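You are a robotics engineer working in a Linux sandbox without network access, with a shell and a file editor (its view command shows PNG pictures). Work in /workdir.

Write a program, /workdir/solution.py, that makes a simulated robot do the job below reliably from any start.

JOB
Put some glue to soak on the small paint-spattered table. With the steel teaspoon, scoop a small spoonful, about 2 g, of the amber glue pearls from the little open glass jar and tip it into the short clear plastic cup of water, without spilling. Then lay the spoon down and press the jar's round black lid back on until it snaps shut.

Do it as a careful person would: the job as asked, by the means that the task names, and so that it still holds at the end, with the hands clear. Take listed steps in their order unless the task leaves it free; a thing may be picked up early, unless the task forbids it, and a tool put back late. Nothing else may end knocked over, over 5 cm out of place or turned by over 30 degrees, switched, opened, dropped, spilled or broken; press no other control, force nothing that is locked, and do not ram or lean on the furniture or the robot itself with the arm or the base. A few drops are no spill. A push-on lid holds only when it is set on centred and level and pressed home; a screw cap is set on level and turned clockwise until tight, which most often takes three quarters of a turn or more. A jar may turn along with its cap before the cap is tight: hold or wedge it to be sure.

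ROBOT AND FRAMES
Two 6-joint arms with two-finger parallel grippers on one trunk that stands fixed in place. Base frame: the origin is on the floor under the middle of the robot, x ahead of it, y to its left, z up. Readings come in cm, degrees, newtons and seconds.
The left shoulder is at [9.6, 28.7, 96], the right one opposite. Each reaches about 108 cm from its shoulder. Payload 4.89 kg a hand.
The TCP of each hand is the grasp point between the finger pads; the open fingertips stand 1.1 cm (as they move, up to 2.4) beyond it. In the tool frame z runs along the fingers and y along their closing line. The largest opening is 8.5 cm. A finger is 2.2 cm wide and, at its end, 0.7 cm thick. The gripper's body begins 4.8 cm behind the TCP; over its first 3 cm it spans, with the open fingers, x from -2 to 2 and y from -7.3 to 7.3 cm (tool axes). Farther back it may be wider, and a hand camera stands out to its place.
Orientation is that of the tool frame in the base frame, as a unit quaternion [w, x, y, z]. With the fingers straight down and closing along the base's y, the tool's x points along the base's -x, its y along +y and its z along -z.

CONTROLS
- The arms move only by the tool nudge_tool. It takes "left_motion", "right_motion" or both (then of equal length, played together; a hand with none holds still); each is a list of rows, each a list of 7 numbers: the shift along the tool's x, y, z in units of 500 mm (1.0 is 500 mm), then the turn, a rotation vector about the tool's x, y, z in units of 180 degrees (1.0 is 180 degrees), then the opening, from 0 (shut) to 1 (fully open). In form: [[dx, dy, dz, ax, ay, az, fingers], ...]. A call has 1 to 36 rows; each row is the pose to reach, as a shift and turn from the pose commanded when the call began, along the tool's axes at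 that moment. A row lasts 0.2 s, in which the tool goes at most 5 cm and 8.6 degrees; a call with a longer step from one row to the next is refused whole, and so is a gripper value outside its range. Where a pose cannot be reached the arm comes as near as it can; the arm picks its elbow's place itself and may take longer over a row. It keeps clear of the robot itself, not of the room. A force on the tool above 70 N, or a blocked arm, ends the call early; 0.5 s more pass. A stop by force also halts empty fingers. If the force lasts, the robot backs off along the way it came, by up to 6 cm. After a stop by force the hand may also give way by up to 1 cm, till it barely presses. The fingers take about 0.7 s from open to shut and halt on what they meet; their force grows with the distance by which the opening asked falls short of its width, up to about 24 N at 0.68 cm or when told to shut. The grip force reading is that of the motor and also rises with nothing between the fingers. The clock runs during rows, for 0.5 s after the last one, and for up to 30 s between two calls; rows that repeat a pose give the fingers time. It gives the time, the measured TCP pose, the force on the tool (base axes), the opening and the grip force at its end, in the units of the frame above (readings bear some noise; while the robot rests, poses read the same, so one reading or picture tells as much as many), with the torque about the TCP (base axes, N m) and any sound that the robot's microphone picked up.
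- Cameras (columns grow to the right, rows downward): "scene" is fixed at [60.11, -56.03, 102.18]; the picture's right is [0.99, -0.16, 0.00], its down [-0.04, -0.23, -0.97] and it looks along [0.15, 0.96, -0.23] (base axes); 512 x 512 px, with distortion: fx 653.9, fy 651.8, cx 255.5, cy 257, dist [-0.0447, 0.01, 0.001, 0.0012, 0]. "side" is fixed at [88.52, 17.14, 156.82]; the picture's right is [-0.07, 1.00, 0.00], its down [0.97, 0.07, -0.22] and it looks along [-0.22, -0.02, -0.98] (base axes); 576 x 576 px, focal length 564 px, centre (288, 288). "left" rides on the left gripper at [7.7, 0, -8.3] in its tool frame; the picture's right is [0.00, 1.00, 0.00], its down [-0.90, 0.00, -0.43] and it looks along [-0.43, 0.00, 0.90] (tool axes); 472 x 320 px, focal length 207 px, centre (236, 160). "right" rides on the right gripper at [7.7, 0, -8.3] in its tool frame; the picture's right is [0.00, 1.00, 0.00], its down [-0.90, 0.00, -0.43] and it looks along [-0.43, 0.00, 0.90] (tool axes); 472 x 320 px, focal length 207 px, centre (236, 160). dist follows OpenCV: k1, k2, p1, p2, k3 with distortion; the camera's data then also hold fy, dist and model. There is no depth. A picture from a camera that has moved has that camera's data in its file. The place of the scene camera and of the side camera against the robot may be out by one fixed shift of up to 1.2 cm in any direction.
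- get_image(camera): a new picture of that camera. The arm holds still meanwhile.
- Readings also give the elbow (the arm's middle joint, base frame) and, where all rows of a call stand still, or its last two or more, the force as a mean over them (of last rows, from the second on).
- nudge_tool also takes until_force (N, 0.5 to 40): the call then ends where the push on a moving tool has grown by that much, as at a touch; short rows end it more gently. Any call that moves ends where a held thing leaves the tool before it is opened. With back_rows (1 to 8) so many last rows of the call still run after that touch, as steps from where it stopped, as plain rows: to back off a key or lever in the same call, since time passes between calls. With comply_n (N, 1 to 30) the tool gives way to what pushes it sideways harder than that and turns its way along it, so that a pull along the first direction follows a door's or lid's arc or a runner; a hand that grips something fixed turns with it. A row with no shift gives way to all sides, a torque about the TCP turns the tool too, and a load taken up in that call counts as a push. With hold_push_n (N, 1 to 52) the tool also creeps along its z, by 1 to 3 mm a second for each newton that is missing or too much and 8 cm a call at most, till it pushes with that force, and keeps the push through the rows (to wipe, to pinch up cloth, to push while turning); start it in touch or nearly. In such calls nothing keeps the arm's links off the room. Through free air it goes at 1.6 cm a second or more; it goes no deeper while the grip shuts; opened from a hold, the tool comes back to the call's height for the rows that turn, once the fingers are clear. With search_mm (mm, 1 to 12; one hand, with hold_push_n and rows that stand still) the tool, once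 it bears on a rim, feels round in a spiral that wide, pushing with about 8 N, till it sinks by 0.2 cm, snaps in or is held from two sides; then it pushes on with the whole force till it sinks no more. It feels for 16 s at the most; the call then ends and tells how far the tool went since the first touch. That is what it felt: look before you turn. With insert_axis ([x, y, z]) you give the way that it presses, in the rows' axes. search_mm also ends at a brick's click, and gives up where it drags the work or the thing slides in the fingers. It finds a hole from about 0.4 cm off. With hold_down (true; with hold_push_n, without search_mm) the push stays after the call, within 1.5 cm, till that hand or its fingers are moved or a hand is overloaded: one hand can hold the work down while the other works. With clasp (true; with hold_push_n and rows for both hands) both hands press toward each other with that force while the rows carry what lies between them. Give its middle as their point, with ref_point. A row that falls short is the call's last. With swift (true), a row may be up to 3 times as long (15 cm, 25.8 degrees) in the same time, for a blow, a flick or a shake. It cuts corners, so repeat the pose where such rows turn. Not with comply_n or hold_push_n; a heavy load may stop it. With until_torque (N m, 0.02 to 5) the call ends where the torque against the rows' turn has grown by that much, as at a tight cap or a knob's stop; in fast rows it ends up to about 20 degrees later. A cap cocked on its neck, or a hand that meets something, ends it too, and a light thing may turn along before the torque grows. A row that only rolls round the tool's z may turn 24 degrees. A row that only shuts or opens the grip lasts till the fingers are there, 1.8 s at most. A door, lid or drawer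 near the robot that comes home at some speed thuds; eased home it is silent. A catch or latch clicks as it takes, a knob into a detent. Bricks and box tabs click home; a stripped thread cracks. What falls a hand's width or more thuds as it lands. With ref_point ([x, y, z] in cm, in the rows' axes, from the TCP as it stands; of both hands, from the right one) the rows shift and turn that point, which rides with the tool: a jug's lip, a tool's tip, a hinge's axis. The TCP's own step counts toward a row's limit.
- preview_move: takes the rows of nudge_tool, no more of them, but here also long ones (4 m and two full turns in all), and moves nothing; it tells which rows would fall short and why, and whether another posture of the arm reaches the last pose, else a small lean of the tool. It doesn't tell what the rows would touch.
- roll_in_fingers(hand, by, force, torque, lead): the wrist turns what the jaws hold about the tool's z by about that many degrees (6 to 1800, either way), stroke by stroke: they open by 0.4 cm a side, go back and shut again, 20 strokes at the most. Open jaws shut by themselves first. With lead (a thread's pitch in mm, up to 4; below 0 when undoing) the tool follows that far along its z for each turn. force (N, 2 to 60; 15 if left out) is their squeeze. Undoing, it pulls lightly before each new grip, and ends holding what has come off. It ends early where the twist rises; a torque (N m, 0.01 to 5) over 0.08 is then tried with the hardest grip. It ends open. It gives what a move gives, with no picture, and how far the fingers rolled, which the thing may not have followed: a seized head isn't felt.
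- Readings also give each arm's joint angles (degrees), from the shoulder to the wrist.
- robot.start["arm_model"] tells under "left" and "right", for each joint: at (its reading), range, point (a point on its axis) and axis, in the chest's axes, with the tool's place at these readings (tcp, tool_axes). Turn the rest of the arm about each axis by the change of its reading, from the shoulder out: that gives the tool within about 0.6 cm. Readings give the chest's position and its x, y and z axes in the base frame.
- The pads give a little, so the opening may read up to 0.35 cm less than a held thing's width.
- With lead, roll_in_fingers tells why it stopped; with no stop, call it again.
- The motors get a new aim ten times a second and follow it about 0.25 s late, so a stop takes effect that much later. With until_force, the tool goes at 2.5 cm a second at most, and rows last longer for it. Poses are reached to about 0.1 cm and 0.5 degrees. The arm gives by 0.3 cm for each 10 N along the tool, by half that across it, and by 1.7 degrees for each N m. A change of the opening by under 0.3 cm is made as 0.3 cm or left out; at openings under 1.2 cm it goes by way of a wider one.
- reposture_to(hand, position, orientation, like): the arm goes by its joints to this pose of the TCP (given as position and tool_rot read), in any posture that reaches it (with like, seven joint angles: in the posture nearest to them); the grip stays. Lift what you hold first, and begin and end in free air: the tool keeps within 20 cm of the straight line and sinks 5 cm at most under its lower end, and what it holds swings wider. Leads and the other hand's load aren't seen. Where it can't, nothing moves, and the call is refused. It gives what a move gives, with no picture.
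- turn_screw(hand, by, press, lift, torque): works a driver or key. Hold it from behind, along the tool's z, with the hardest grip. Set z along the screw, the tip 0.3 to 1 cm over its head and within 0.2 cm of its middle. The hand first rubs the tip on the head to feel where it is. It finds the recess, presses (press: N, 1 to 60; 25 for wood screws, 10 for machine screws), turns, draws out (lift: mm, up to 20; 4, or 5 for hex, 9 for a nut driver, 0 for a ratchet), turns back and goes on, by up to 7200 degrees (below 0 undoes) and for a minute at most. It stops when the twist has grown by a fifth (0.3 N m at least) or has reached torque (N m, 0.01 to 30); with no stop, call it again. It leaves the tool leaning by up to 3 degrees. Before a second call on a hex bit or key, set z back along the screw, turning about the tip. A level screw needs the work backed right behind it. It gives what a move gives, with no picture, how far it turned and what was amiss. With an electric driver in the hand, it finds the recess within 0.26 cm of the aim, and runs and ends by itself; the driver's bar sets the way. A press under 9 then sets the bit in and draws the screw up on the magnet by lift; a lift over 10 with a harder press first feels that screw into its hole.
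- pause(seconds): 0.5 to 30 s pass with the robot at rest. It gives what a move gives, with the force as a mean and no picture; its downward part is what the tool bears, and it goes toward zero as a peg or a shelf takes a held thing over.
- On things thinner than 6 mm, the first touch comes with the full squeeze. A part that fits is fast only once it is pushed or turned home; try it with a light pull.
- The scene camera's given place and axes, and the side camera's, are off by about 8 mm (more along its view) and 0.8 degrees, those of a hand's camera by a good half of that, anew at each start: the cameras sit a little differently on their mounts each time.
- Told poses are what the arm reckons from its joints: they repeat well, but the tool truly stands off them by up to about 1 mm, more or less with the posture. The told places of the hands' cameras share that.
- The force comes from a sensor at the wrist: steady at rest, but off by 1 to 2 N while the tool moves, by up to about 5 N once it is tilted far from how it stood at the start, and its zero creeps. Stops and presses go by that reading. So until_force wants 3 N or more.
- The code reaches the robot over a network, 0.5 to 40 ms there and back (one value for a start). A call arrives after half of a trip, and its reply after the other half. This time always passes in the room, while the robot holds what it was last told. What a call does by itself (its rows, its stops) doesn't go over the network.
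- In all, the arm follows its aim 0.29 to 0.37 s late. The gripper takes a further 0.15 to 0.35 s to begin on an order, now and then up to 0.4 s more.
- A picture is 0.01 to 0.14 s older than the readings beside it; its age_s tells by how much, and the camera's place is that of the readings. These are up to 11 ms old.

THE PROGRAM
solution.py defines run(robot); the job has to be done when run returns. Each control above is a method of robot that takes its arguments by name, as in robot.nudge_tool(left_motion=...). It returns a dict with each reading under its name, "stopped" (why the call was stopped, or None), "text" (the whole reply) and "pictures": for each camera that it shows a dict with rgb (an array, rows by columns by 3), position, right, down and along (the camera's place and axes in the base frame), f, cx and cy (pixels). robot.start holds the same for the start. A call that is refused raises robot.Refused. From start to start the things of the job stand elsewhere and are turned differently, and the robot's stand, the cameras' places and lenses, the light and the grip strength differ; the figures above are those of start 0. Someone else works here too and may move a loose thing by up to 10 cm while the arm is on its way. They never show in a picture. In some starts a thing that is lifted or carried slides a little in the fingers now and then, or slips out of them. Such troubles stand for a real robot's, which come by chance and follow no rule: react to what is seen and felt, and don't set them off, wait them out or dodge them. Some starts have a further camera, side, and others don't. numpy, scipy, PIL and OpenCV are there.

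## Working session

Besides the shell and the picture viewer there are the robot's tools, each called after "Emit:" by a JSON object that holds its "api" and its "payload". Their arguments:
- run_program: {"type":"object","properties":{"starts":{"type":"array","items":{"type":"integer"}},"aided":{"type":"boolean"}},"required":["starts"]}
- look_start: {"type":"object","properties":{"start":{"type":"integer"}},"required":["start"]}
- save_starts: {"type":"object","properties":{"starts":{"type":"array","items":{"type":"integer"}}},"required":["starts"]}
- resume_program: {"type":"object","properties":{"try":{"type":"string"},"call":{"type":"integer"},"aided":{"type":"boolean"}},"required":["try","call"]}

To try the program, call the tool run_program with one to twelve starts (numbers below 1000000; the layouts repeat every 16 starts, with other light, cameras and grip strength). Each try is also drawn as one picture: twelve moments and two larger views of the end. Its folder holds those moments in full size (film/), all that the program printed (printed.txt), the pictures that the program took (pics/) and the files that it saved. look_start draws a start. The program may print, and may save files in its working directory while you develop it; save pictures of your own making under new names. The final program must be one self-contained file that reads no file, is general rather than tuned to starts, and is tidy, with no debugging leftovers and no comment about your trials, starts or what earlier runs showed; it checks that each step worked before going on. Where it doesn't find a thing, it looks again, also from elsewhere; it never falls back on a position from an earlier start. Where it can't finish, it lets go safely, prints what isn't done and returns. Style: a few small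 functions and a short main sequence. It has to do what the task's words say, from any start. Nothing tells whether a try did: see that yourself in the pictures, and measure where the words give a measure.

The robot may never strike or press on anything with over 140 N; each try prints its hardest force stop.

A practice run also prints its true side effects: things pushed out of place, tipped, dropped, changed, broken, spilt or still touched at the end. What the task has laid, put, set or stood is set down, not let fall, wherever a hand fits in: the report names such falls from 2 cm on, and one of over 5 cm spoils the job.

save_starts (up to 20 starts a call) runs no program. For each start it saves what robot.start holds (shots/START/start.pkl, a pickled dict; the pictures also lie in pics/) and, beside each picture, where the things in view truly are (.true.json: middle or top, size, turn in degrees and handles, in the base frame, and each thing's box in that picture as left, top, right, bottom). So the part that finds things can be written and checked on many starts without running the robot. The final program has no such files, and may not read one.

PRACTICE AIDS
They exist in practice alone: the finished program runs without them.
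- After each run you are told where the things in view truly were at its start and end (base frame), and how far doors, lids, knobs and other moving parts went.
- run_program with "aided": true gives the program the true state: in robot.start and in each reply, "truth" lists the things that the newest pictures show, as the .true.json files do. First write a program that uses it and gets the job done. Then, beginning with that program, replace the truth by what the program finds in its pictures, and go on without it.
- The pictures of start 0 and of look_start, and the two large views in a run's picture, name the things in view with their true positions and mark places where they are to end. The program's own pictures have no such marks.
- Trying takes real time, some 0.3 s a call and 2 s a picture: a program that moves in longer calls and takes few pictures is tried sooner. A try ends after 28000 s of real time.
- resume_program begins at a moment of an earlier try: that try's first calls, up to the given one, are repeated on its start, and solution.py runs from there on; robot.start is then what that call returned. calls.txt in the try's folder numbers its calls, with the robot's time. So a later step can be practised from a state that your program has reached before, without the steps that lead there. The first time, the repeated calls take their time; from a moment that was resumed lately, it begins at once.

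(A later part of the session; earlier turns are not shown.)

View /workdir/m_side0.png

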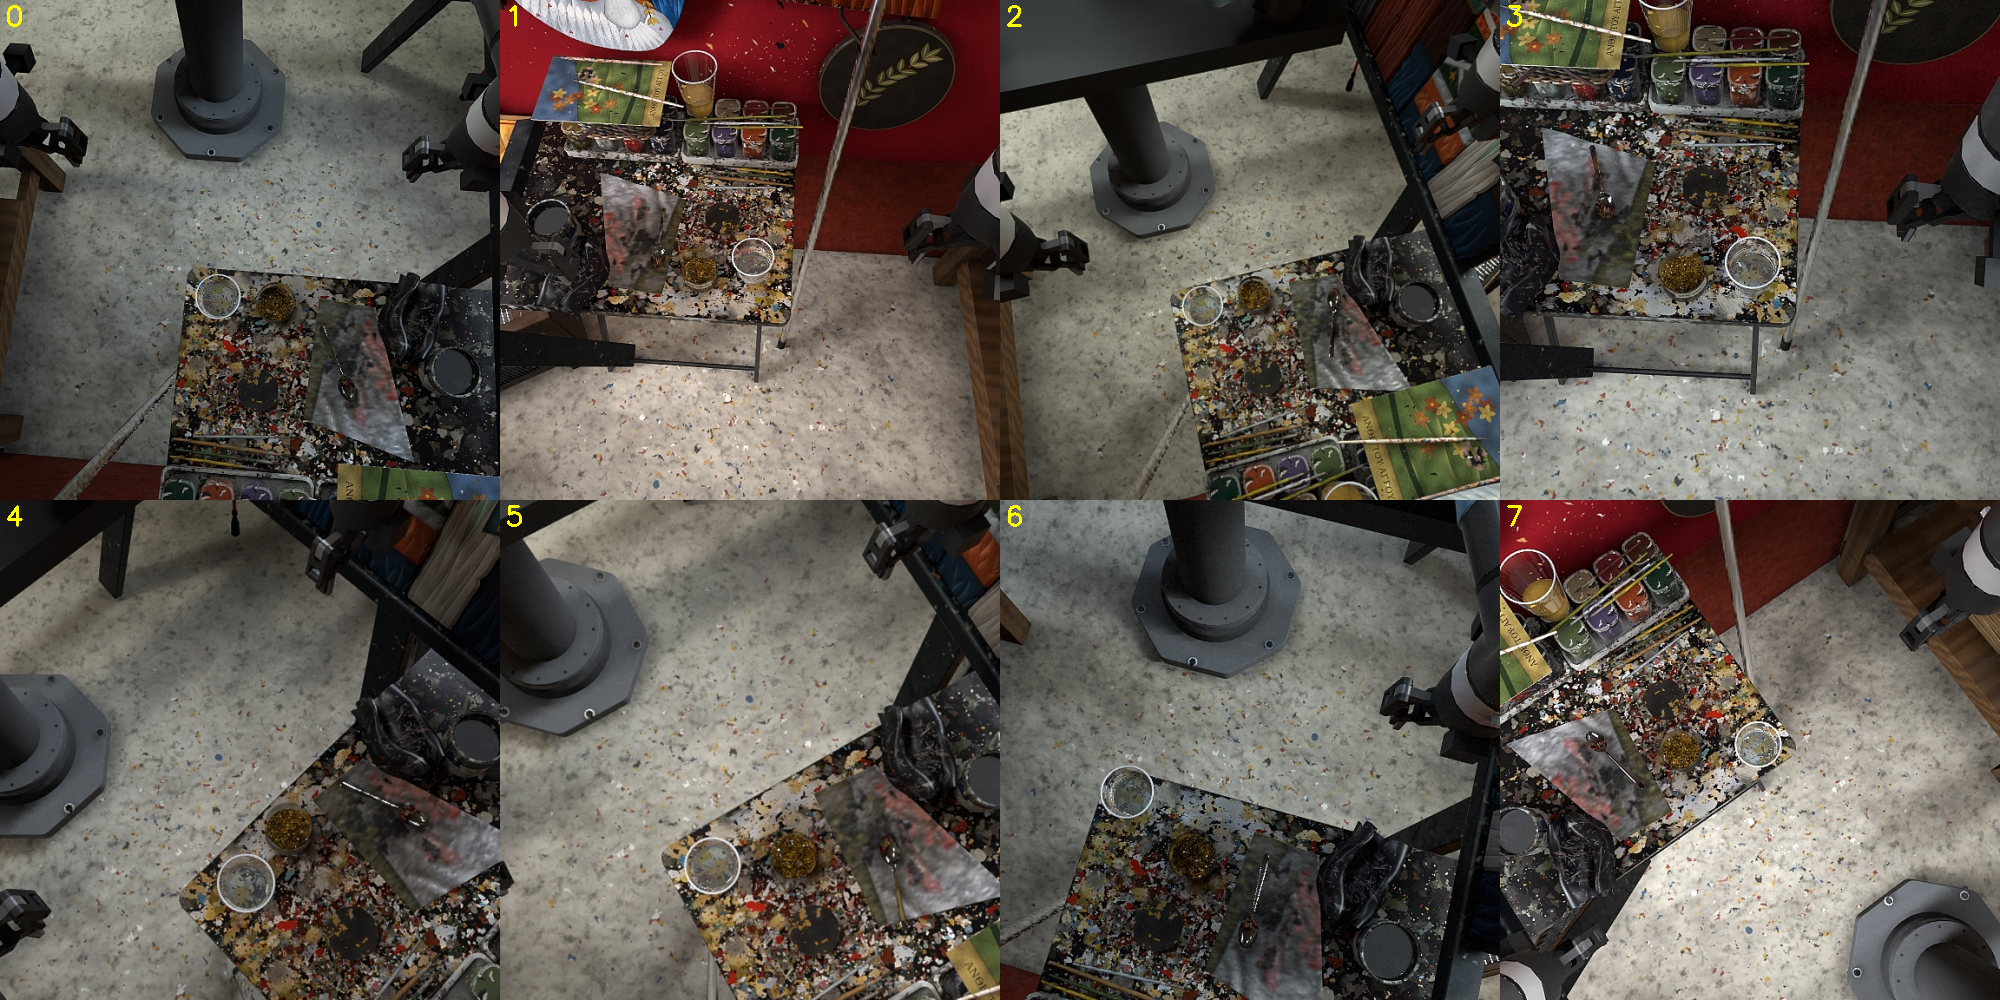

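View /workdir/m_side1.png

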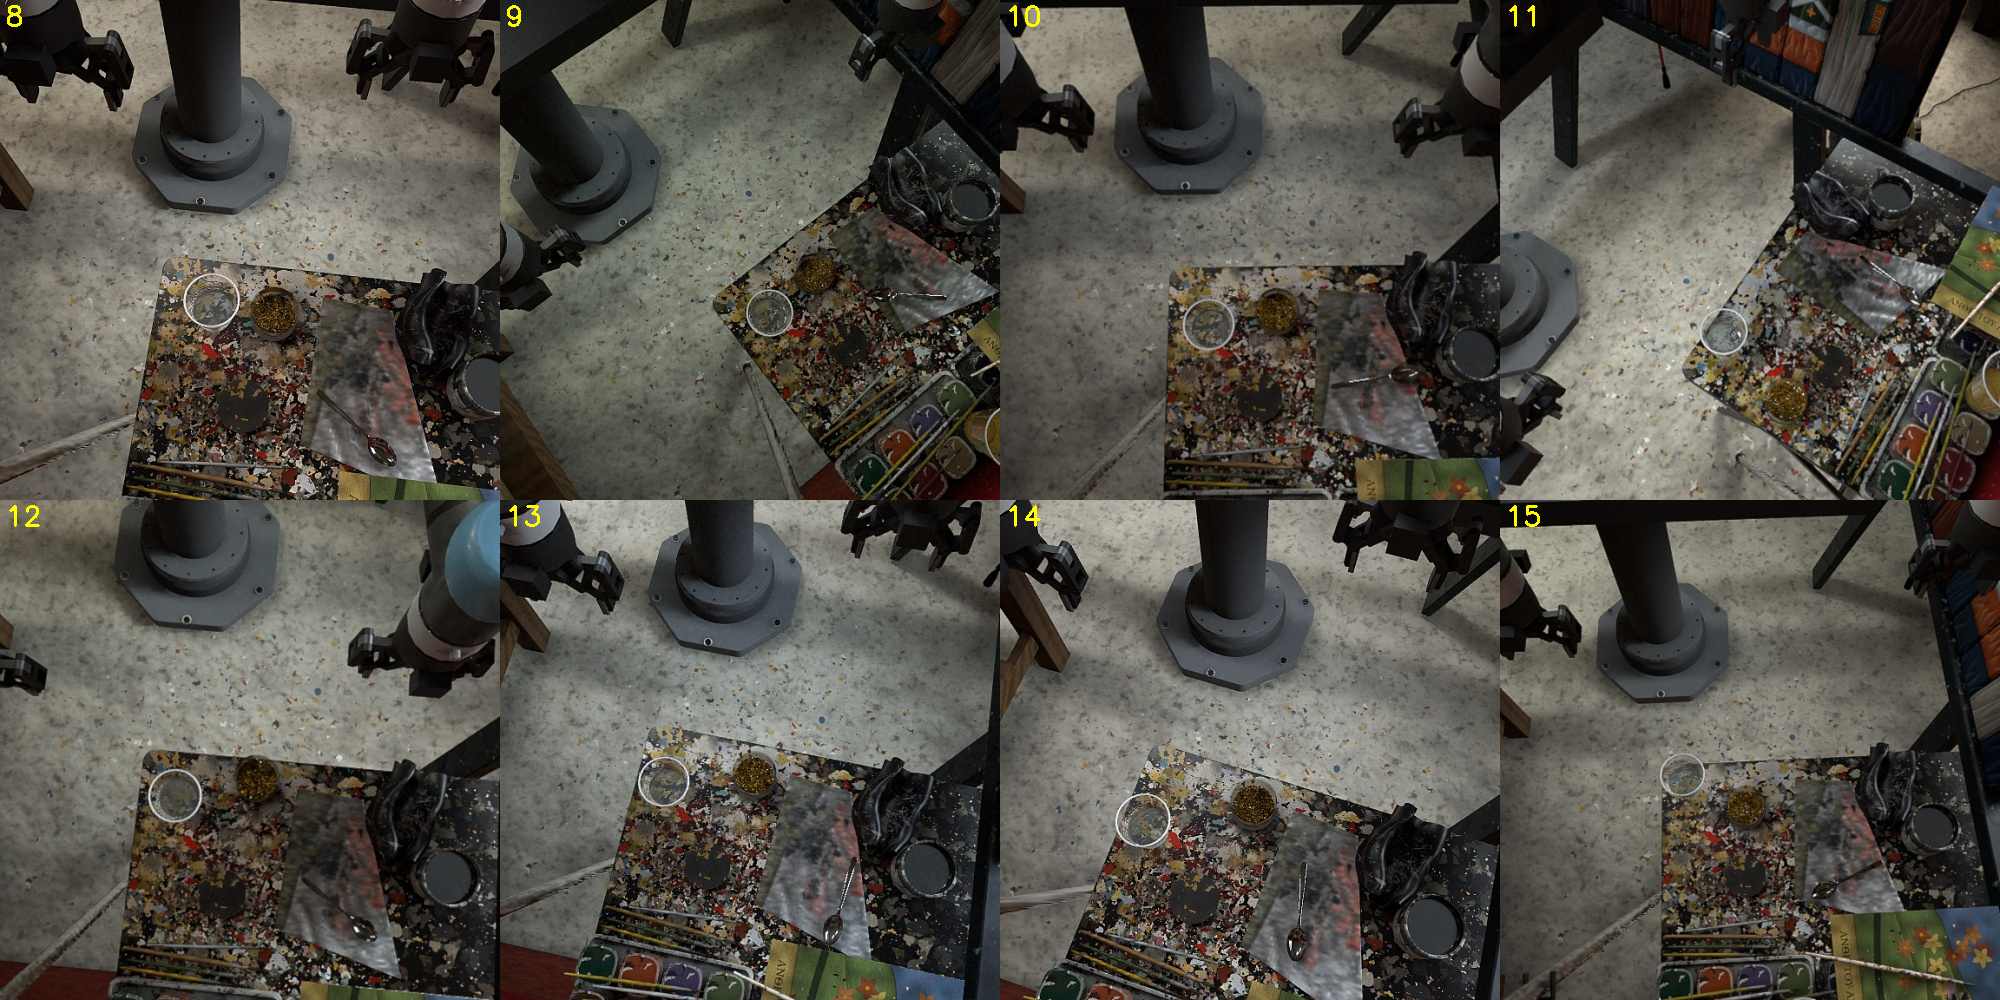

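View /workdir/m_scene0.png

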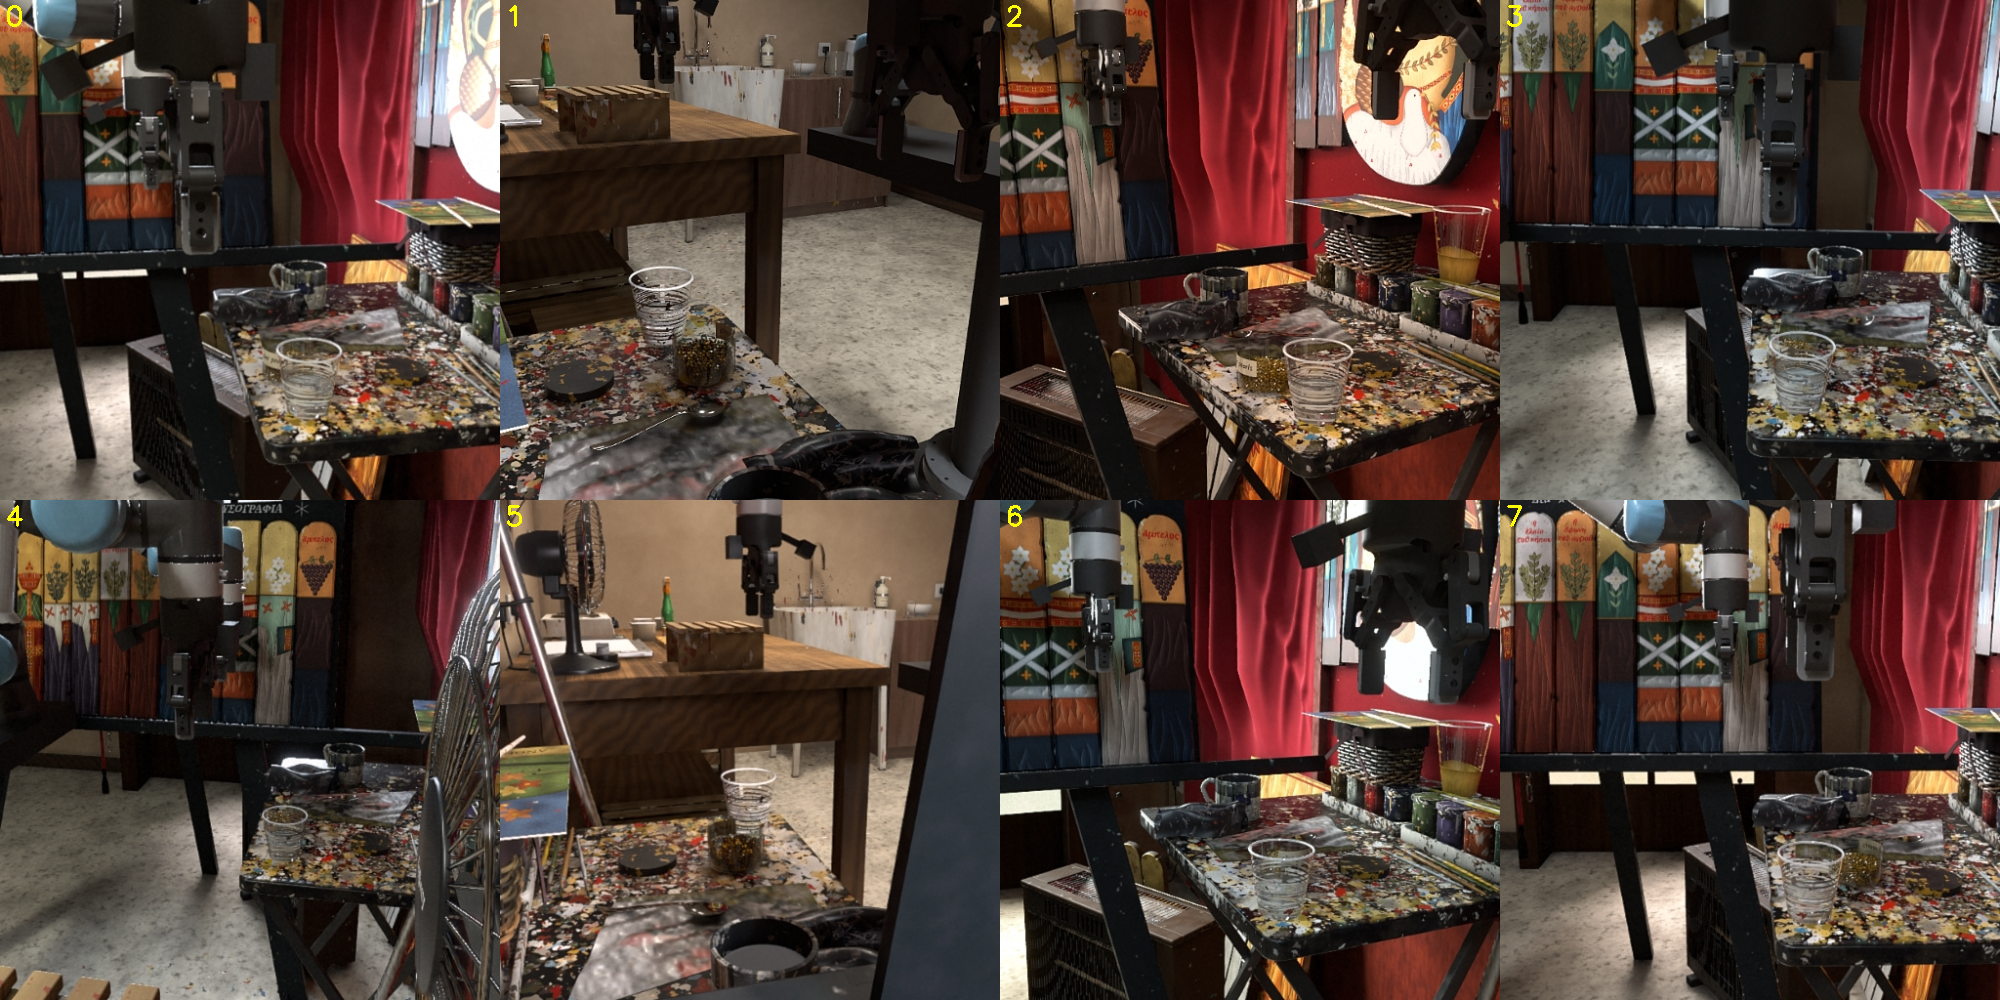

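```bash
mkdir -p /workdir/dev; cd /workdir; cat > dev/base.py <<'E'
import pickle
import numpy as np, cv2
from scipy.spatial.transform import Rotation as Rot

def down(yaw, pitch=0.0):
    """tool x points along yaw (deg); pitch>0 lowers tool +x"""
    return (Rot.from_euler('z', yaw, degrees=True) * Rot.from_euler('y', pitch, degrees=True) * Rot.from_euler('x', 180, degrees=True)).as_matrix()

class Arm:
    def __init__(s, robot, side):
        s.robot, s.side = robot, side
        s.read(robot.start); s.grip = min(1.0, s.width / 8.5)
    def read(s, r):
        s.r = r
        s.p = np.array(r[s.side + '_position'], float)
        w, x, y, z = r[s.side + '_tool_rot']
        s.R = Rot.from_quat([x, y, z, w]).as_matrix()
        s.width = r[s.side + '_width']; s.force = np.array(r[s.side + '_contact_force'])
    def rows(s, poses):
        return [list(s.R.T @ (p - s.p) / 50) + list(Rot.from_matrix(s.R.T @ R).as_rotvec() / np.pi) + [g] for p, R, g in poses]
    def play(s, poses, **kw):
        for i in range(0, len(poses), 36):
            rows = [[float(v) for v in r] for r in s.rows(poses[i:i + 36])]
            s.read(s.robot.nudge_tool(**{s.side + '_motion': rows}, **kw))
            s.grip = rows[-1][6]
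            if s.r['stopped']: break
        return s.r
    def line(s, p, R=None, g=None, step=3.5, turn=7.5, hold=1):
        R = s.R if R is None else R
        g = s.grip if g is None else g
        p = np.array(p, float)
        rv = Rot.from_matrix(s.R.T @ R).as_rotvec()
        n = max(1, int(np.ceil(max(np.linalg.norm(p - s.p) / step, np.degrees(np.linalg.norm(rv)) / turn))))
        out = [(s.p + (p - s.p) * k / n, s.R @ Rot.from_rotvec(rv * k / n).as_matrix(), g) for k in range(1, n + 1)]
        return out + [out[-1]] * hold
    def move(s, p, R=None, g=None, step=3.5, turn=7.5, hold=1, **kw):
        return s.play(s.line(p, R, g, step, turn, hold), **kw)
    def look(s, cam=None):
        r = s.robot.get_image(camera=cam or s.side)
        return r['pictures'][cam or s.side]
E
cat dev/base.py > solution.py; cat >> solution.py <<'E'

def run(robot):
    a = Arm(robot, 'left')
    print(robot.start.keys())
    T = {t['name']: t for t in robot.start['truth']}
    print(T.keys())
    shots = []
    def shot(name):
        r = robot.get_image(camera='left')
        print(name, list(r.keys()), r['text'])
        shots.append((name, r['pictures']['left'], a.p, a.R))
    r = a.move([80, 27, 92], down(180))
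    print(r['text'], r['pictures'].keys(), [k for k in r])
    shot('a')
    a.move([84, 24, 88], down(180, -20)); shot('b')
    j = np.array(T['glue pearls jar']['centre']); c = np.array(T['plastic water cup']['centre']); sp = np.array(T['teaspoon']['centre'])
    a.move([j[0]+3, j[1], 78], down(180)); shot('jar')
    a.move([c[0]+3, c[1], 80], down(180)); shot('cup')
    a.move([93+3, 19, 80], down(180)); 
    a.move([93+2, 19, 73], down(180)); shot('lid')
    a.move([93, 19, 80], down(180)); 
    a.move([sp[0]+2, sp[1], 80], down(180)); shot('spoon')
    a.move([sp[0]+2, sp[1], 73], down(180)); shot('spoon2')
    pickle.dump(shots, open('shots.pkl', 'wb'))
E
```

```text
(no output)
```

Emit:
{"api": "run_program", "payload": {"starts": [0], "aided": true}}

```text
start 0: the program ran to its end; ended at 15 s after 16 calls; force stops 0; side effects: none; picture: runs/002_start0/film.png
truly, at the start (base frame, cm): teaspoon middle [87.2, 32.5, 67.1], turned 25.0 degrees; glue pearls jar middle [77.7, 21.0, 68.5], turned -48.0 degrees; plastic water cup middle [78.0, 11.0, 69.9], turned -90.0 degrees; square-headed lily slat middle [60.6, 65.9, 98.2], turned 0.0 degrees; coppered lily slat middle [52.5, 65.9, 97.9], turned 0.0 degrees; pale lily slat middle [69.1, 65.9, 98.1], turned 0.0 degrees; water lily slat middle [44.5, 65.9, 97.9], turned 0.0 degrees; paint rag middle [78.3, 45.6, 67.9], its own corners [[70.0, 44.1, 65.7], [83.7, 41.1, 66.4], [86.0, 46.0, 66.4], [73.0, 49.4, 66.1]], 36% lying open; grape slat middle [77.9, 65.9, 98.0], turned 0.0 degrees; laurel slat middle [36.8, 65.8, 97.6], turned 0.0 degrees; rinsing mug middle [86.0, 52.4, 69.6], turned 135.0 degrees; plastic palette middle [89.3, 37.0, 66.2], turned -90.0 degrees; silvered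 olive slat middle [29.0, 65.8, 97.5], turned 0.0 degrees
truly, at the end (base frame, cm): teaspoon middle [87.2, 32.5, 67.1], turned 25.0 degrees; glue pearls jar middle [77.7, 21.0, 68.5], turned -48.0 degrees; plastic water cup middle [78.0, 11.0, 69.9], turned -90.0 degrees; plastic palette middle [89.3, 37.0, 66.2], turned -90.0 degrees; glue pearls lid middle [93.0, 19.0, 66.6], turned -90.0 degrees; paint rag middle [78.3, 45.6, 67.9], its own corners [[70.0, 44.1, 65.7], [83.7, 41.1, 66.4], [86.0, 46.0, 66.4], [73.0, 49.4, 66.1]], 36% lying open; rinsing mug middle [86.0, 52.4, 69.6], turned 135.0 degrees; fine brush middle [100.9, 17.7, 66.2], turned 94.0 degrees; dark blue pot lid middle [109.6, 33.3, 73.6], turned -92.0 degrees; dark blue paint pot middle [109.6, 33.3, 70.6], turned -92.0 degrees; green earth pot lid middle [109.6, 25.6, 73.6], turned -88.0 degrees; red paint pot middle [109.6, 39.2, 70.6], turned -89.0 degrees; green earth paint pot middle [109.6, 25.6, 70.6], turned -88.0 degrees; fine brush middle [102.8, 15.4, 66.4], turned 87.0 degrees; fine brush middle [108.0, 37.3, 84.9], turned 77.0 degrees; wicker basket middle [109.2, 41.1, 79.2], turned -88.0 degrees
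dict_keys(['stopped', 'text', 'time', 'left_position', 'left_tool_rot', 'left_contact_force', 'left_wrist_torque', 'left_width', 'left_grasp_force', 'left_joint angles', 'left_elbow', 'right_position', 'right_tool_rot', 'right_contact_force', 'right_wrist_torque', 'right_width', 'right_grasp_force', 'right_joint angles', 'right_elbow', 'chest position', 'chest axes', 'truth', 'pictures', 'arm_model'])
dict_keys(['teaspoon', 'glue pearls jar', 'plastic water cup', 'square-headed lily slat', 'coppered lily slat', 'pale lily slat', 'water lily slat', 'paint rag', 'grape slat', 'laurel slat', 'rinsing mug', 'plastic palette', 'silvered olive slat'])
time: 2.5
left_position: [80.01, 27.02, 92.0]
left_tool_rot: [-0.001, 0.0, 1.0, 0.001]
left_contact_force: [0.0, 0.0, -0.3]
left_wrist_torque: [-0.02, 0.0, -0.01]
left_width: 8.53
left_grasp_force: 0.1
left_joint angles: [1.2, 39.8, 0.0, 68.7, 108.3, 90.1, 1.3]
left_elbow: [33.19, 40.69, 128.68]
right_position: [63.3, -13.16, 93.91]
right_tool_rot: [0.0, 0.001, 1.0, 0.0]
right_contact_force: [0.0, -0.3, 0.2]
right_wrist_torque: [0.05, 0.0, 0.0]
right_width: 8.53
right_grasp_force: 0.1
right_joint angles: [14.6, 24.0, 0.0, 91.3, 115.3, 89.9, 14.7]
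right_elbow: [22.51, -36.99, 134.8]
left joints allow a turn about the tool's z of: [170.0, -170.0]
chest position: [-0.02, -0.01, 96.0]
chest axes: [[1.0, -0.0001, 0.0], [0.0001, 1.0, 0.0], [0.0, 0.0, 1.0]] dict_keys([]) ['stopped', 'text', 'time', 'left_position', 'left_tool_rot', 'left_contact_force', 'left_wrist_torque', 'left_width', 'left_grasp_force', 'left_joint angles', 'left_elbow', 'right_position', 'right_tool_rot', 'right_contact_force', 'right_wrist_torque', 'right_width', 'right_grasp_force', 'right_joint angles', 'right_elbow', "left joints allow a turn about the tool's z of", 'chest position', 'chest axes', 'truth', 'pictures']
a ['stopped', 'text', 'taken', 'truth', 'pictures'] taken
b ['stopped', 'text', 'taken', 'truth', 'pictures'] taken
jar ['stopped', 'text', 'taken', 'truth', 'pictures'] taken
cup ['stopped', 'text', 'taken', 'truth', 'pictures'] taken
lid ['stopped', 'text', 'taken', 'truth', 'pictures'] taken
spoon ['stopped', 'text', 'taken', 'truth', 'pictures'] taken
spoon2 ['stopped', 'text', 'taken', 'truth', 'pictures'] taken
```

```bash
cd /workdir; ls -R runs/002_start0; cat runs/002_start0/calls.txt; ls; cat > dev/grid.py <<'E'
import sys,cv2,numpy as np
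out=sys.argv[1]; sc=float(sys.argv[2]); nc=int(sys.argv[3]); fs=sys.argv[4:]
ims=[]
for f in fs:
    im=cv2.imread(f); im=cv2.resize(im,None,fx=sc,fy=sc,interpolation=cv2.INTER_CUBIC if sc>1 else cv2.INTER_AREA)
    cv2.putText(im,'/'.join(f.split('/')[-3::2]),(4,14),0,0.45,(0,255,255),1); ims.append(im)
H=max(i.shape[0] for i in ims); W=max(i.shape[1] for i in ims)
ims=[cv2.copyMakeBorder(i,0,H-i.shape[0],0,W-i.shape[1],cv2.BORDER_CONSTANT) for i in ims]
while len(ims)%nc: ims.append(np.zeros_like(ims[0]))
cv2.imwrite(out,np.vstack([np.hstack(ims[i:i+nc]) for i in range(0,len(ims),nc)]))
E
python3 dev/grid.py v.png 2 2 $(ls runs/002_start0/pics/*left.png | tail -7 | head -6)
```

```text
runs/002_start0:
calls.txt
film
film.png
pics
printed.txt
shots.pkl
solution.py

runs/002_start0/film:
00_0s.png
01_0s.png
02_6s.png
03_6s.png
04_6s.png
05_6s.png
06_12s.png
07_12s.png
08_12s.png
09_12s.png
10_15s.png
11_15s.png

runs/002_start0/pics:
000_left.json
000_left.png
000_right.json
000_right.png
000_scene.json
000_scene.png
000_side.json
000_side.png
002_left.json
002_left.png
004_left.json
004_left.png
007_left.json
007_left.png
009_left.json
009_left.png
012_left.json
012_left.png
016_left.json
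016_left.png
018_left.json
018_left.png
1 2.5 s nudge_tool
2 2.5 s get_image
3 4.0 s nudge_tool
4 4.0 s get_image
5 5.7 s nudge_tool
6 5.7 s get_image
7 7.1 s nudge_tool
8 7.2 s get_image
9 8.9 s nudge_tool
10 10.2 s nudge_tool
11 10.2 s get_image
12 11.6 s nudge_tool
13 13.3 s nudge_tool
14 13.3 s get_image
15 14.5 s nudge_tool
16 14.6 s get_image
dev
m_scene0.png
m_scene1.png
m_side0.png
m_side1.png
mont.py
ov.py
pics
runs
shots
solution.py
start0
```

View /workdir/v.png

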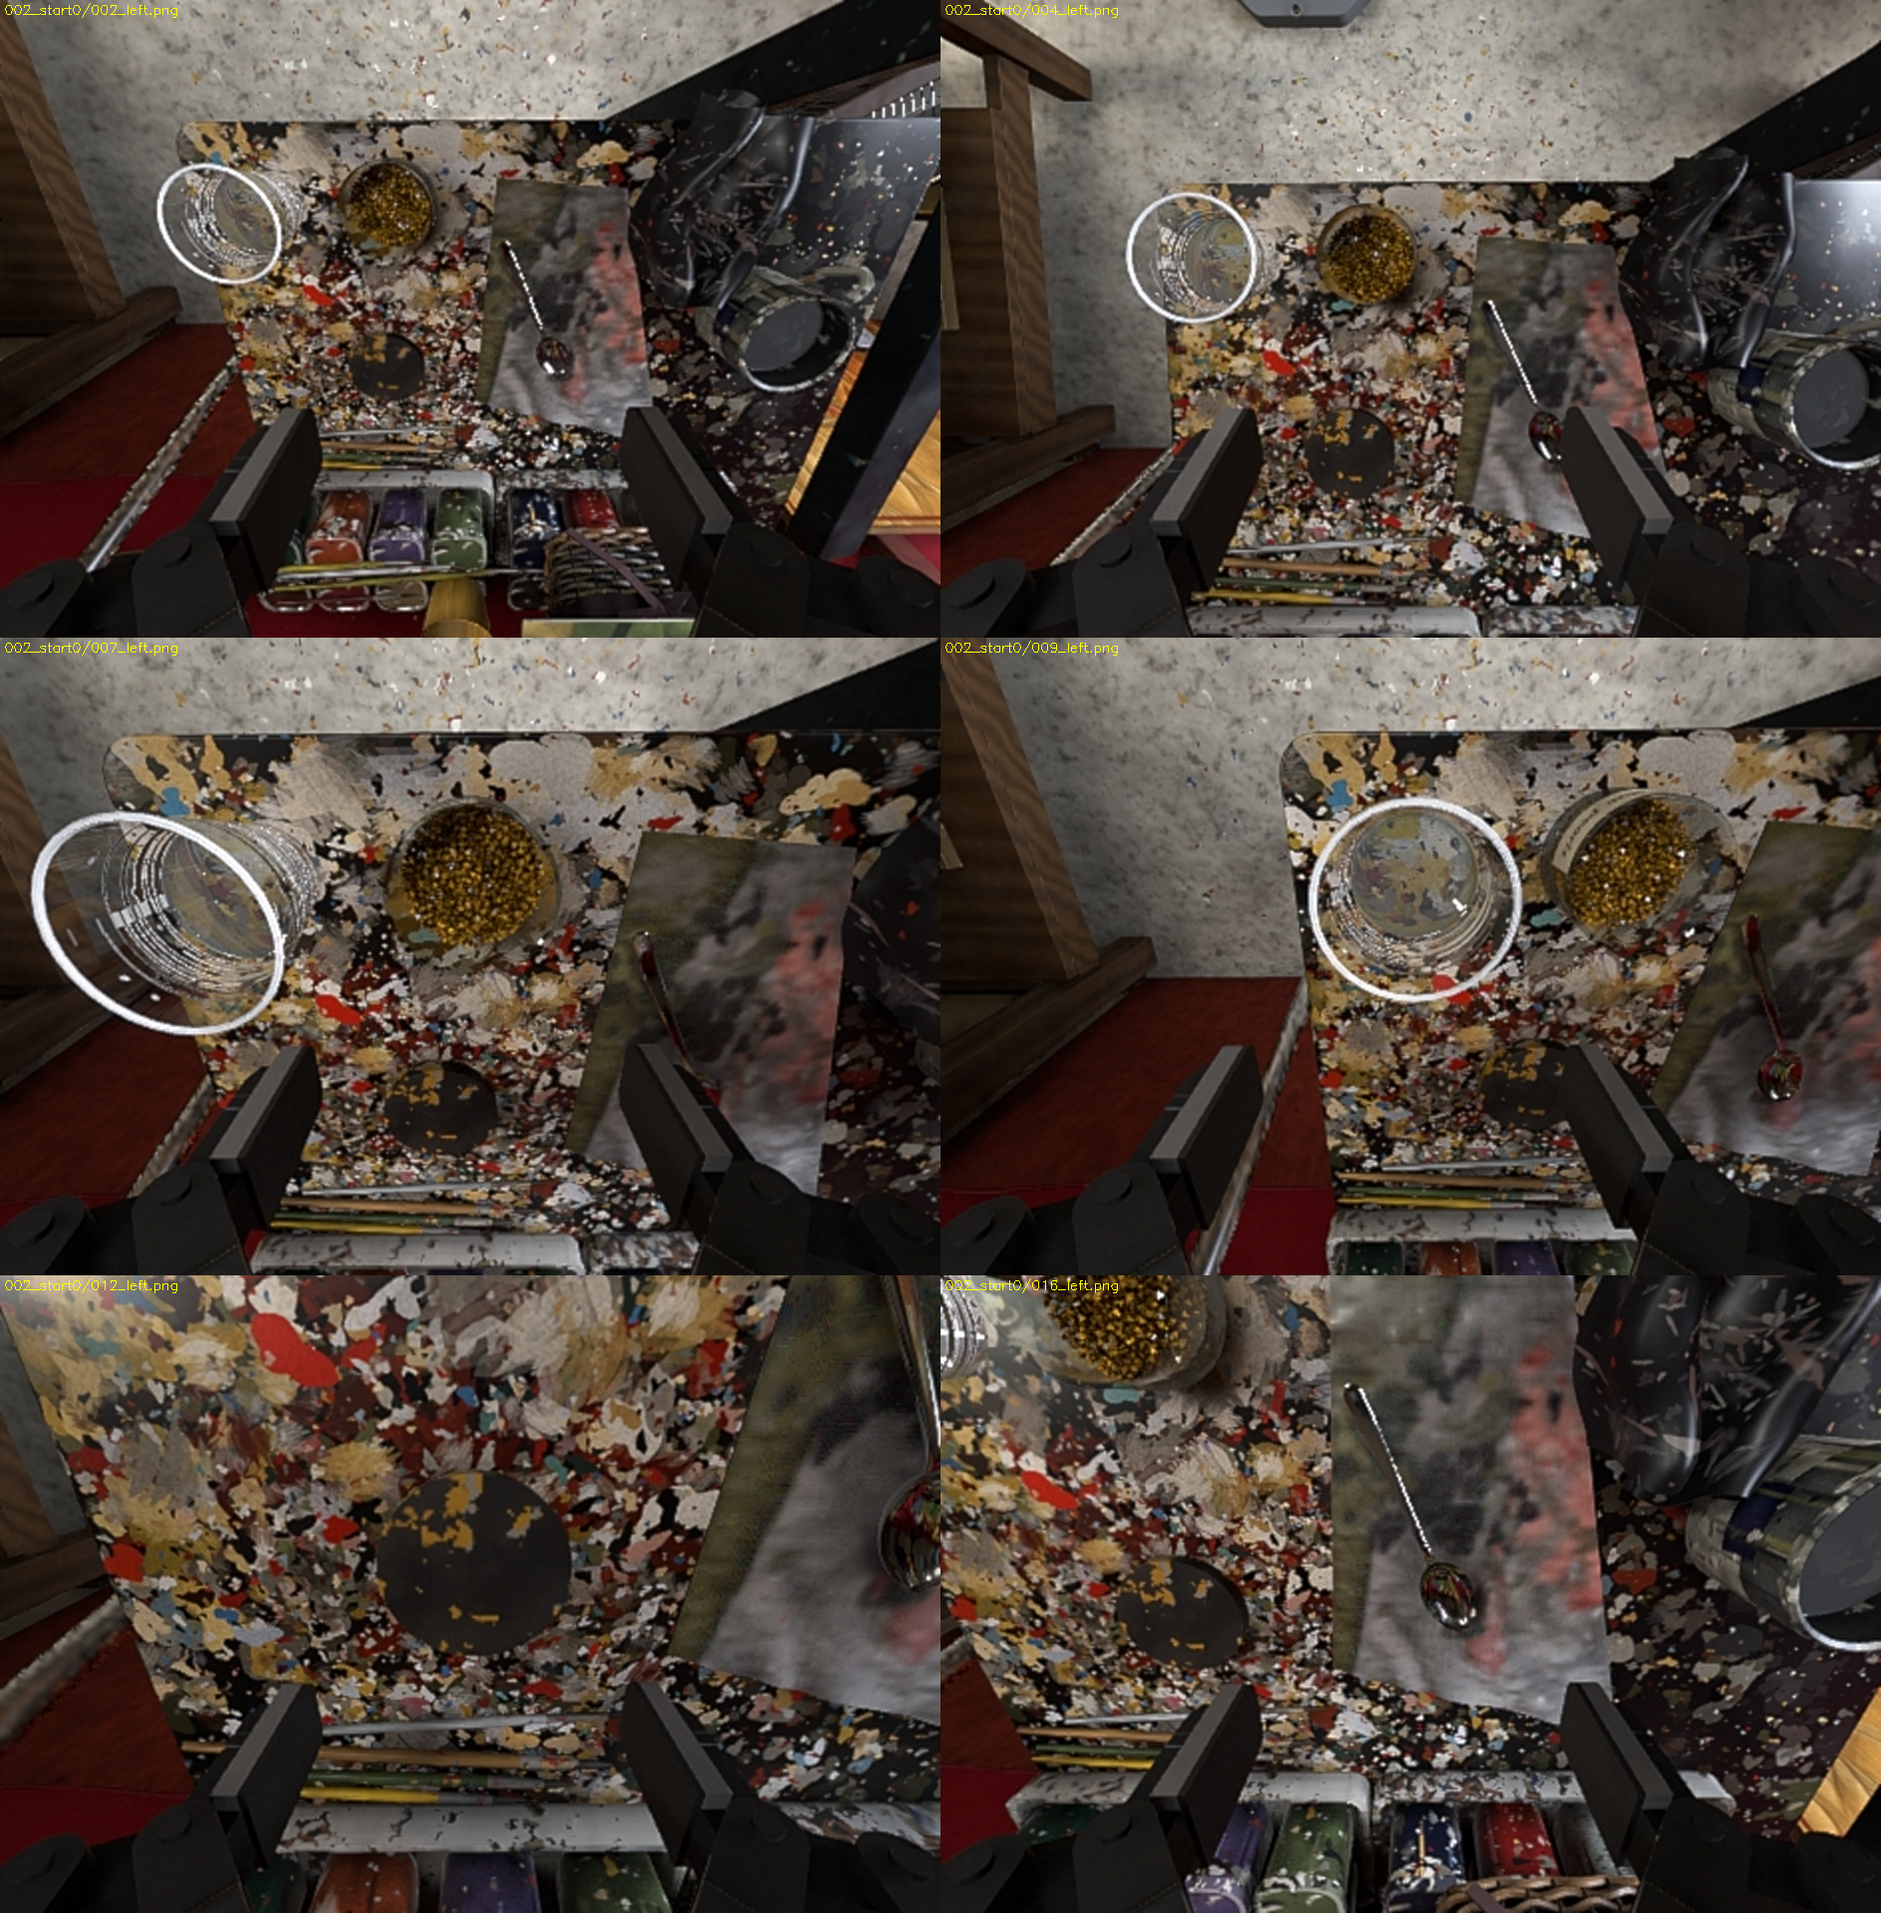

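View /workdir/runs/002_start0/film.png

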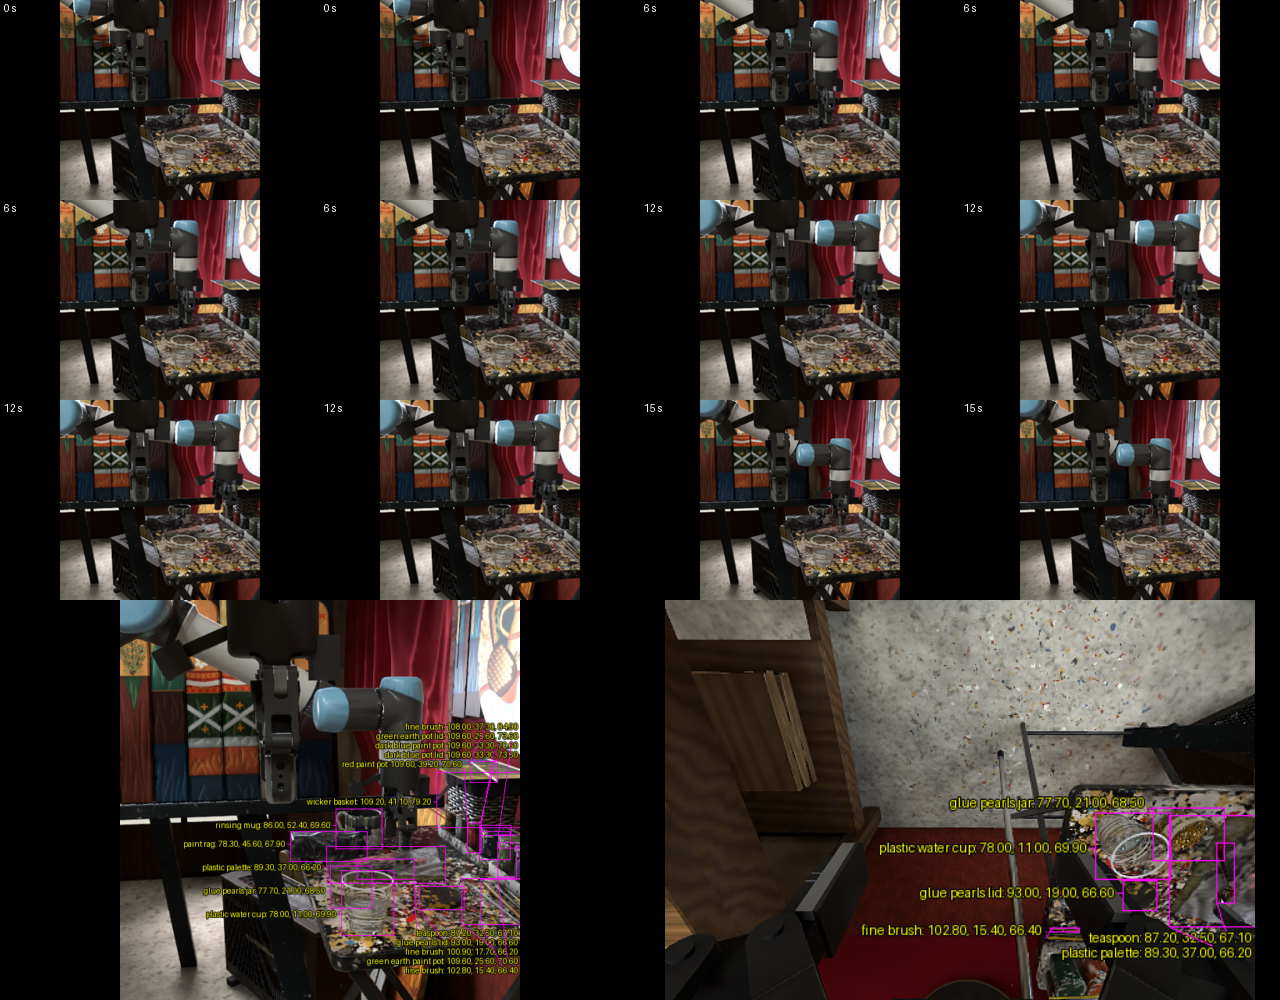

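```bash
cd /workdir; cat dev/base.py > solution.py; cat >> solution.py <<'E'

def run(robot):
    a = Arm(robot, 'left')
    T = {t['name']: t for t in robot.start['truth']}
    shots = []
    def shot(name):
        r = robot.get_image(camera='left')
        print(name, a.p, a.r['stopped'], a.r['left_joint angles'])
        shots.append((name, r['pictures']['left'], a.p, a.R))
    def cam(pos, yaw, pitch):
        R = down(yaw, pitch)
        a.move(np.array(pos) - R @ [7.7, 0, -8.3], R, hold=2)
    for yaw in (180, 120, 60, 180, 240, 300):
        cam([84, 24, 98], yaw, -15); shot('cal%d' % yaw)
    cam([84, 24, 98], 180, -15)
    j = np.array(T['glue pearls jar']['centre']); sp = np.array(T['teaspoon']['centre'])
    cam([j[0], j[1], 84], 180, -25); shot('jartop')
    cam([j[0]-8, j[1], 82], 180, 10); shot('jar2')
    cam([j[0]-14, j[1], 77], 180, 40); shot('jar3')
    cam([j[0]-12, j[1], 71], 180, 62); shot('jar4')
    cam([j[0]-14, j[1]-10, 73], 180, 60); shot('cup4')
    cam([j[0]-14, j[1]-5, 90], 180, 30);
    cam([sp[0], sp[1], 90], 205, -25);
    cam([sp[0], sp[1], 80], 205, -25); shot('sptop')
    cam([sp[0], sp[1], 90], 295, -25);
    cam([sp[0], sp[1], 80], 295, -25); shot('sptop2')
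    u = np.array([np.cos(np.radians(295)), np.sin(np.radians(295)), 0])
    cam(sp + 6*u + [0, 0, 10], 295, 10); shot('sp3')
    cam(sp + 10*u + [0, 0, 4.5], 295, 40); shot('sp4')
    cam(sp + 10*u + [0, 0, 20], 295, 0);
    pickle.dump(shots, open('shots.pkl', 'wb'))
E
```

```text
(no output)
```

Emit:
{"api": "run_program", "payload": {"starts": [0], "aided": true}}

```text
start 0: the program ran to its end; ended at 49 s after 35 calls; force stops 0; side effects: none; picture: runs/003_start0/film.png
truly, at the start (base frame, cm): teaspoon middle [87.2, 32.5, 67.1], turned 25.0 degrees; glue pearls jar middle [77.7, 21.0, 68.5], turned -48.0 degrees; plastic water cup middle [78.0, 11.0, 69.9], turned -90.0 degrees; square-headed lily slat middle [60.6, 65.9, 98.2], turned 0.0 degrees; coppered lily slat middle [52.5, 65.9, 97.9], turned 0.0 degrees; pale lily slat middle [69.1, 65.9, 98.1], turned 0.0 degrees; water lily slat middle [44.5, 65.9, 97.9], turned 0.0 degrees; paint rag middle [78.3, 45.6, 67.9], its own corners [[70.0, 44.1, 65.7], [83.7, 41.1, 66.4], [86.0, 46.0, 66.4], [73.0, 49.4, 66.1]], 36% lying open; grape slat middle [77.9, 65.9, 98.0], turned 0.0 degrees; laurel slat middle [36.8, 65.8, 97.6], turned 0.0 degrees; rinsing mug middle [86.0, 52.4, 69.6], turned 135.0 degrees; plastic palette middle [89.3, 37.0, 66.2], turned -90.0 degrees; silvered olive slat middle [29.0, 65.8, 97.5], turned 0.0 degrees
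truly, at the end (base frame, cm): teaspoon middle [87.2, 32.5, 67.1], turned 25.0 degrees; glue pearls jar middle [77.7, 21.0, 68.5], turned -48.0 degrees; plastic water cup middle [79.0, 7.4, 69.9], turned -64.0 degrees; plastic palette middle [89.3, 37.0, 66.2], turned -90.0 degrees; glue pearls lid middle [93.0, 19.0, 66.6], turned -90.0 degrees; paint rag middle [78.3, 45.6, 67.9], its own corners [[70.0, 44.1, 65.7], [83.7, 41.1, 66.4], [86.0, 46.0, 66.4], [73.0, 49.4, 66.1]], 36% lying open; fine brush middle [100.9, 17.7, 66.2], turned 94.0 degrees; fine brush middle [108.0, 37.3, 84.9], turned 77.0 degrees; dark blue pot lid middle [109.6, 33.3, 73.6], turned -92.0 degrees; green earth pot lid middle [109.6, 25.6, 73.6], turned -88.0 degrees; dark blue paint pot middle [109.6, 33.3, 70.6], turned -92.0 degrees; rinsing mug middle [86.0, 52.4, 69.6], turned 135.0 degrees; green earth paint pot middle [109.6, 25.6, 70.6], turned -88.0 degrees; fine brush middle [102.8, 15.4, 66.4], turned 87.0 degrees; picture card middle [108.8, 41.8, 84.5], turned -90.0 degrees; wicker basket middle [109.2, 41.1, 79.2], turned -88.0 degrees
cal180 [88.58 24.46 88.  ] None [2.7, 74.5, 0.0, 5.9, 66.1, 89.5, 2.7]
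cal120 [86.67 19.42 87.98] None [9.7, 64.8, 0.0, 26.6, 81.2, 101.1, -49.4]
cal60 [81.28 19.41 87.98] None [11.2, 45.2, 0.0, 68.1, 118.5, 104.0, -109.5]
cal180 [88.22 23.53 88.03] None [4.3, 76.2, 0.0, 2.3, 64.2, 92.8, -9.5]
cal240 [86.6  28.54 87.98] None [-3.7, 54.7, 0.0, 46.8, 93.1, 77.5, 55.7]
cal300 [81.42 28.64 87.96] None [-4.4, 39.6, 0.0, 78.6, 124.6, 76.5, 116.3]
jartop [81.17 20.93 73.28] None [5.0, 70.9, 0.0, 34.7, 80.4, 87.6, 4.4]
jar2 [78.7  21.04 75.09] None [6.2, 48.7, 0.0, 84.5, 143.3, 91.1, 6.0]
jar3 [74.96 20.98 75.65] None [8.0, 49.4, 0.0, 106.8, 195.7, 95.1, 6.3]
jar4 [76.64 21.02 73.86] None [8.6, 64.1, 0.0, 102.8, 228.8, 97.7, 4.1]
cup4 [74.66 10.99 75.52] None [19.4, 61.7, 0.0, 99.5, 219.8, 106.7, 9.8]
sptop [89.32 33.07 77.09] None [-5.3, 84.3, 0.0, 1.5, 64.9, 82.5, 17.0]
sptop2 [85.77 35.61 69.24] None [-12.3, 59.2, 0.0, 75.3, 140.2, 66.0, 103.6]
sp3 [85.91 35.28 70.28] None [-2.1, 63.0, 0.0, 58.5, 117.5, 99.0, 113.3]
sp4 [86.73 33.64 70.18] None [5.9, 81.7, 0.0, 22.2, 80.3, 123.7, 128.5]
```

```bash
cd /workdir; python3 dev/grid.py v.png 2 2 $(ls runs/003_start0/pics/*left.png | tail -9 | head -5);  python3 dev/grid.py v2.png 2 2 $(ls runs/003_start0/pics/*left.png | tail -4)
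```

```text
(no output)
```

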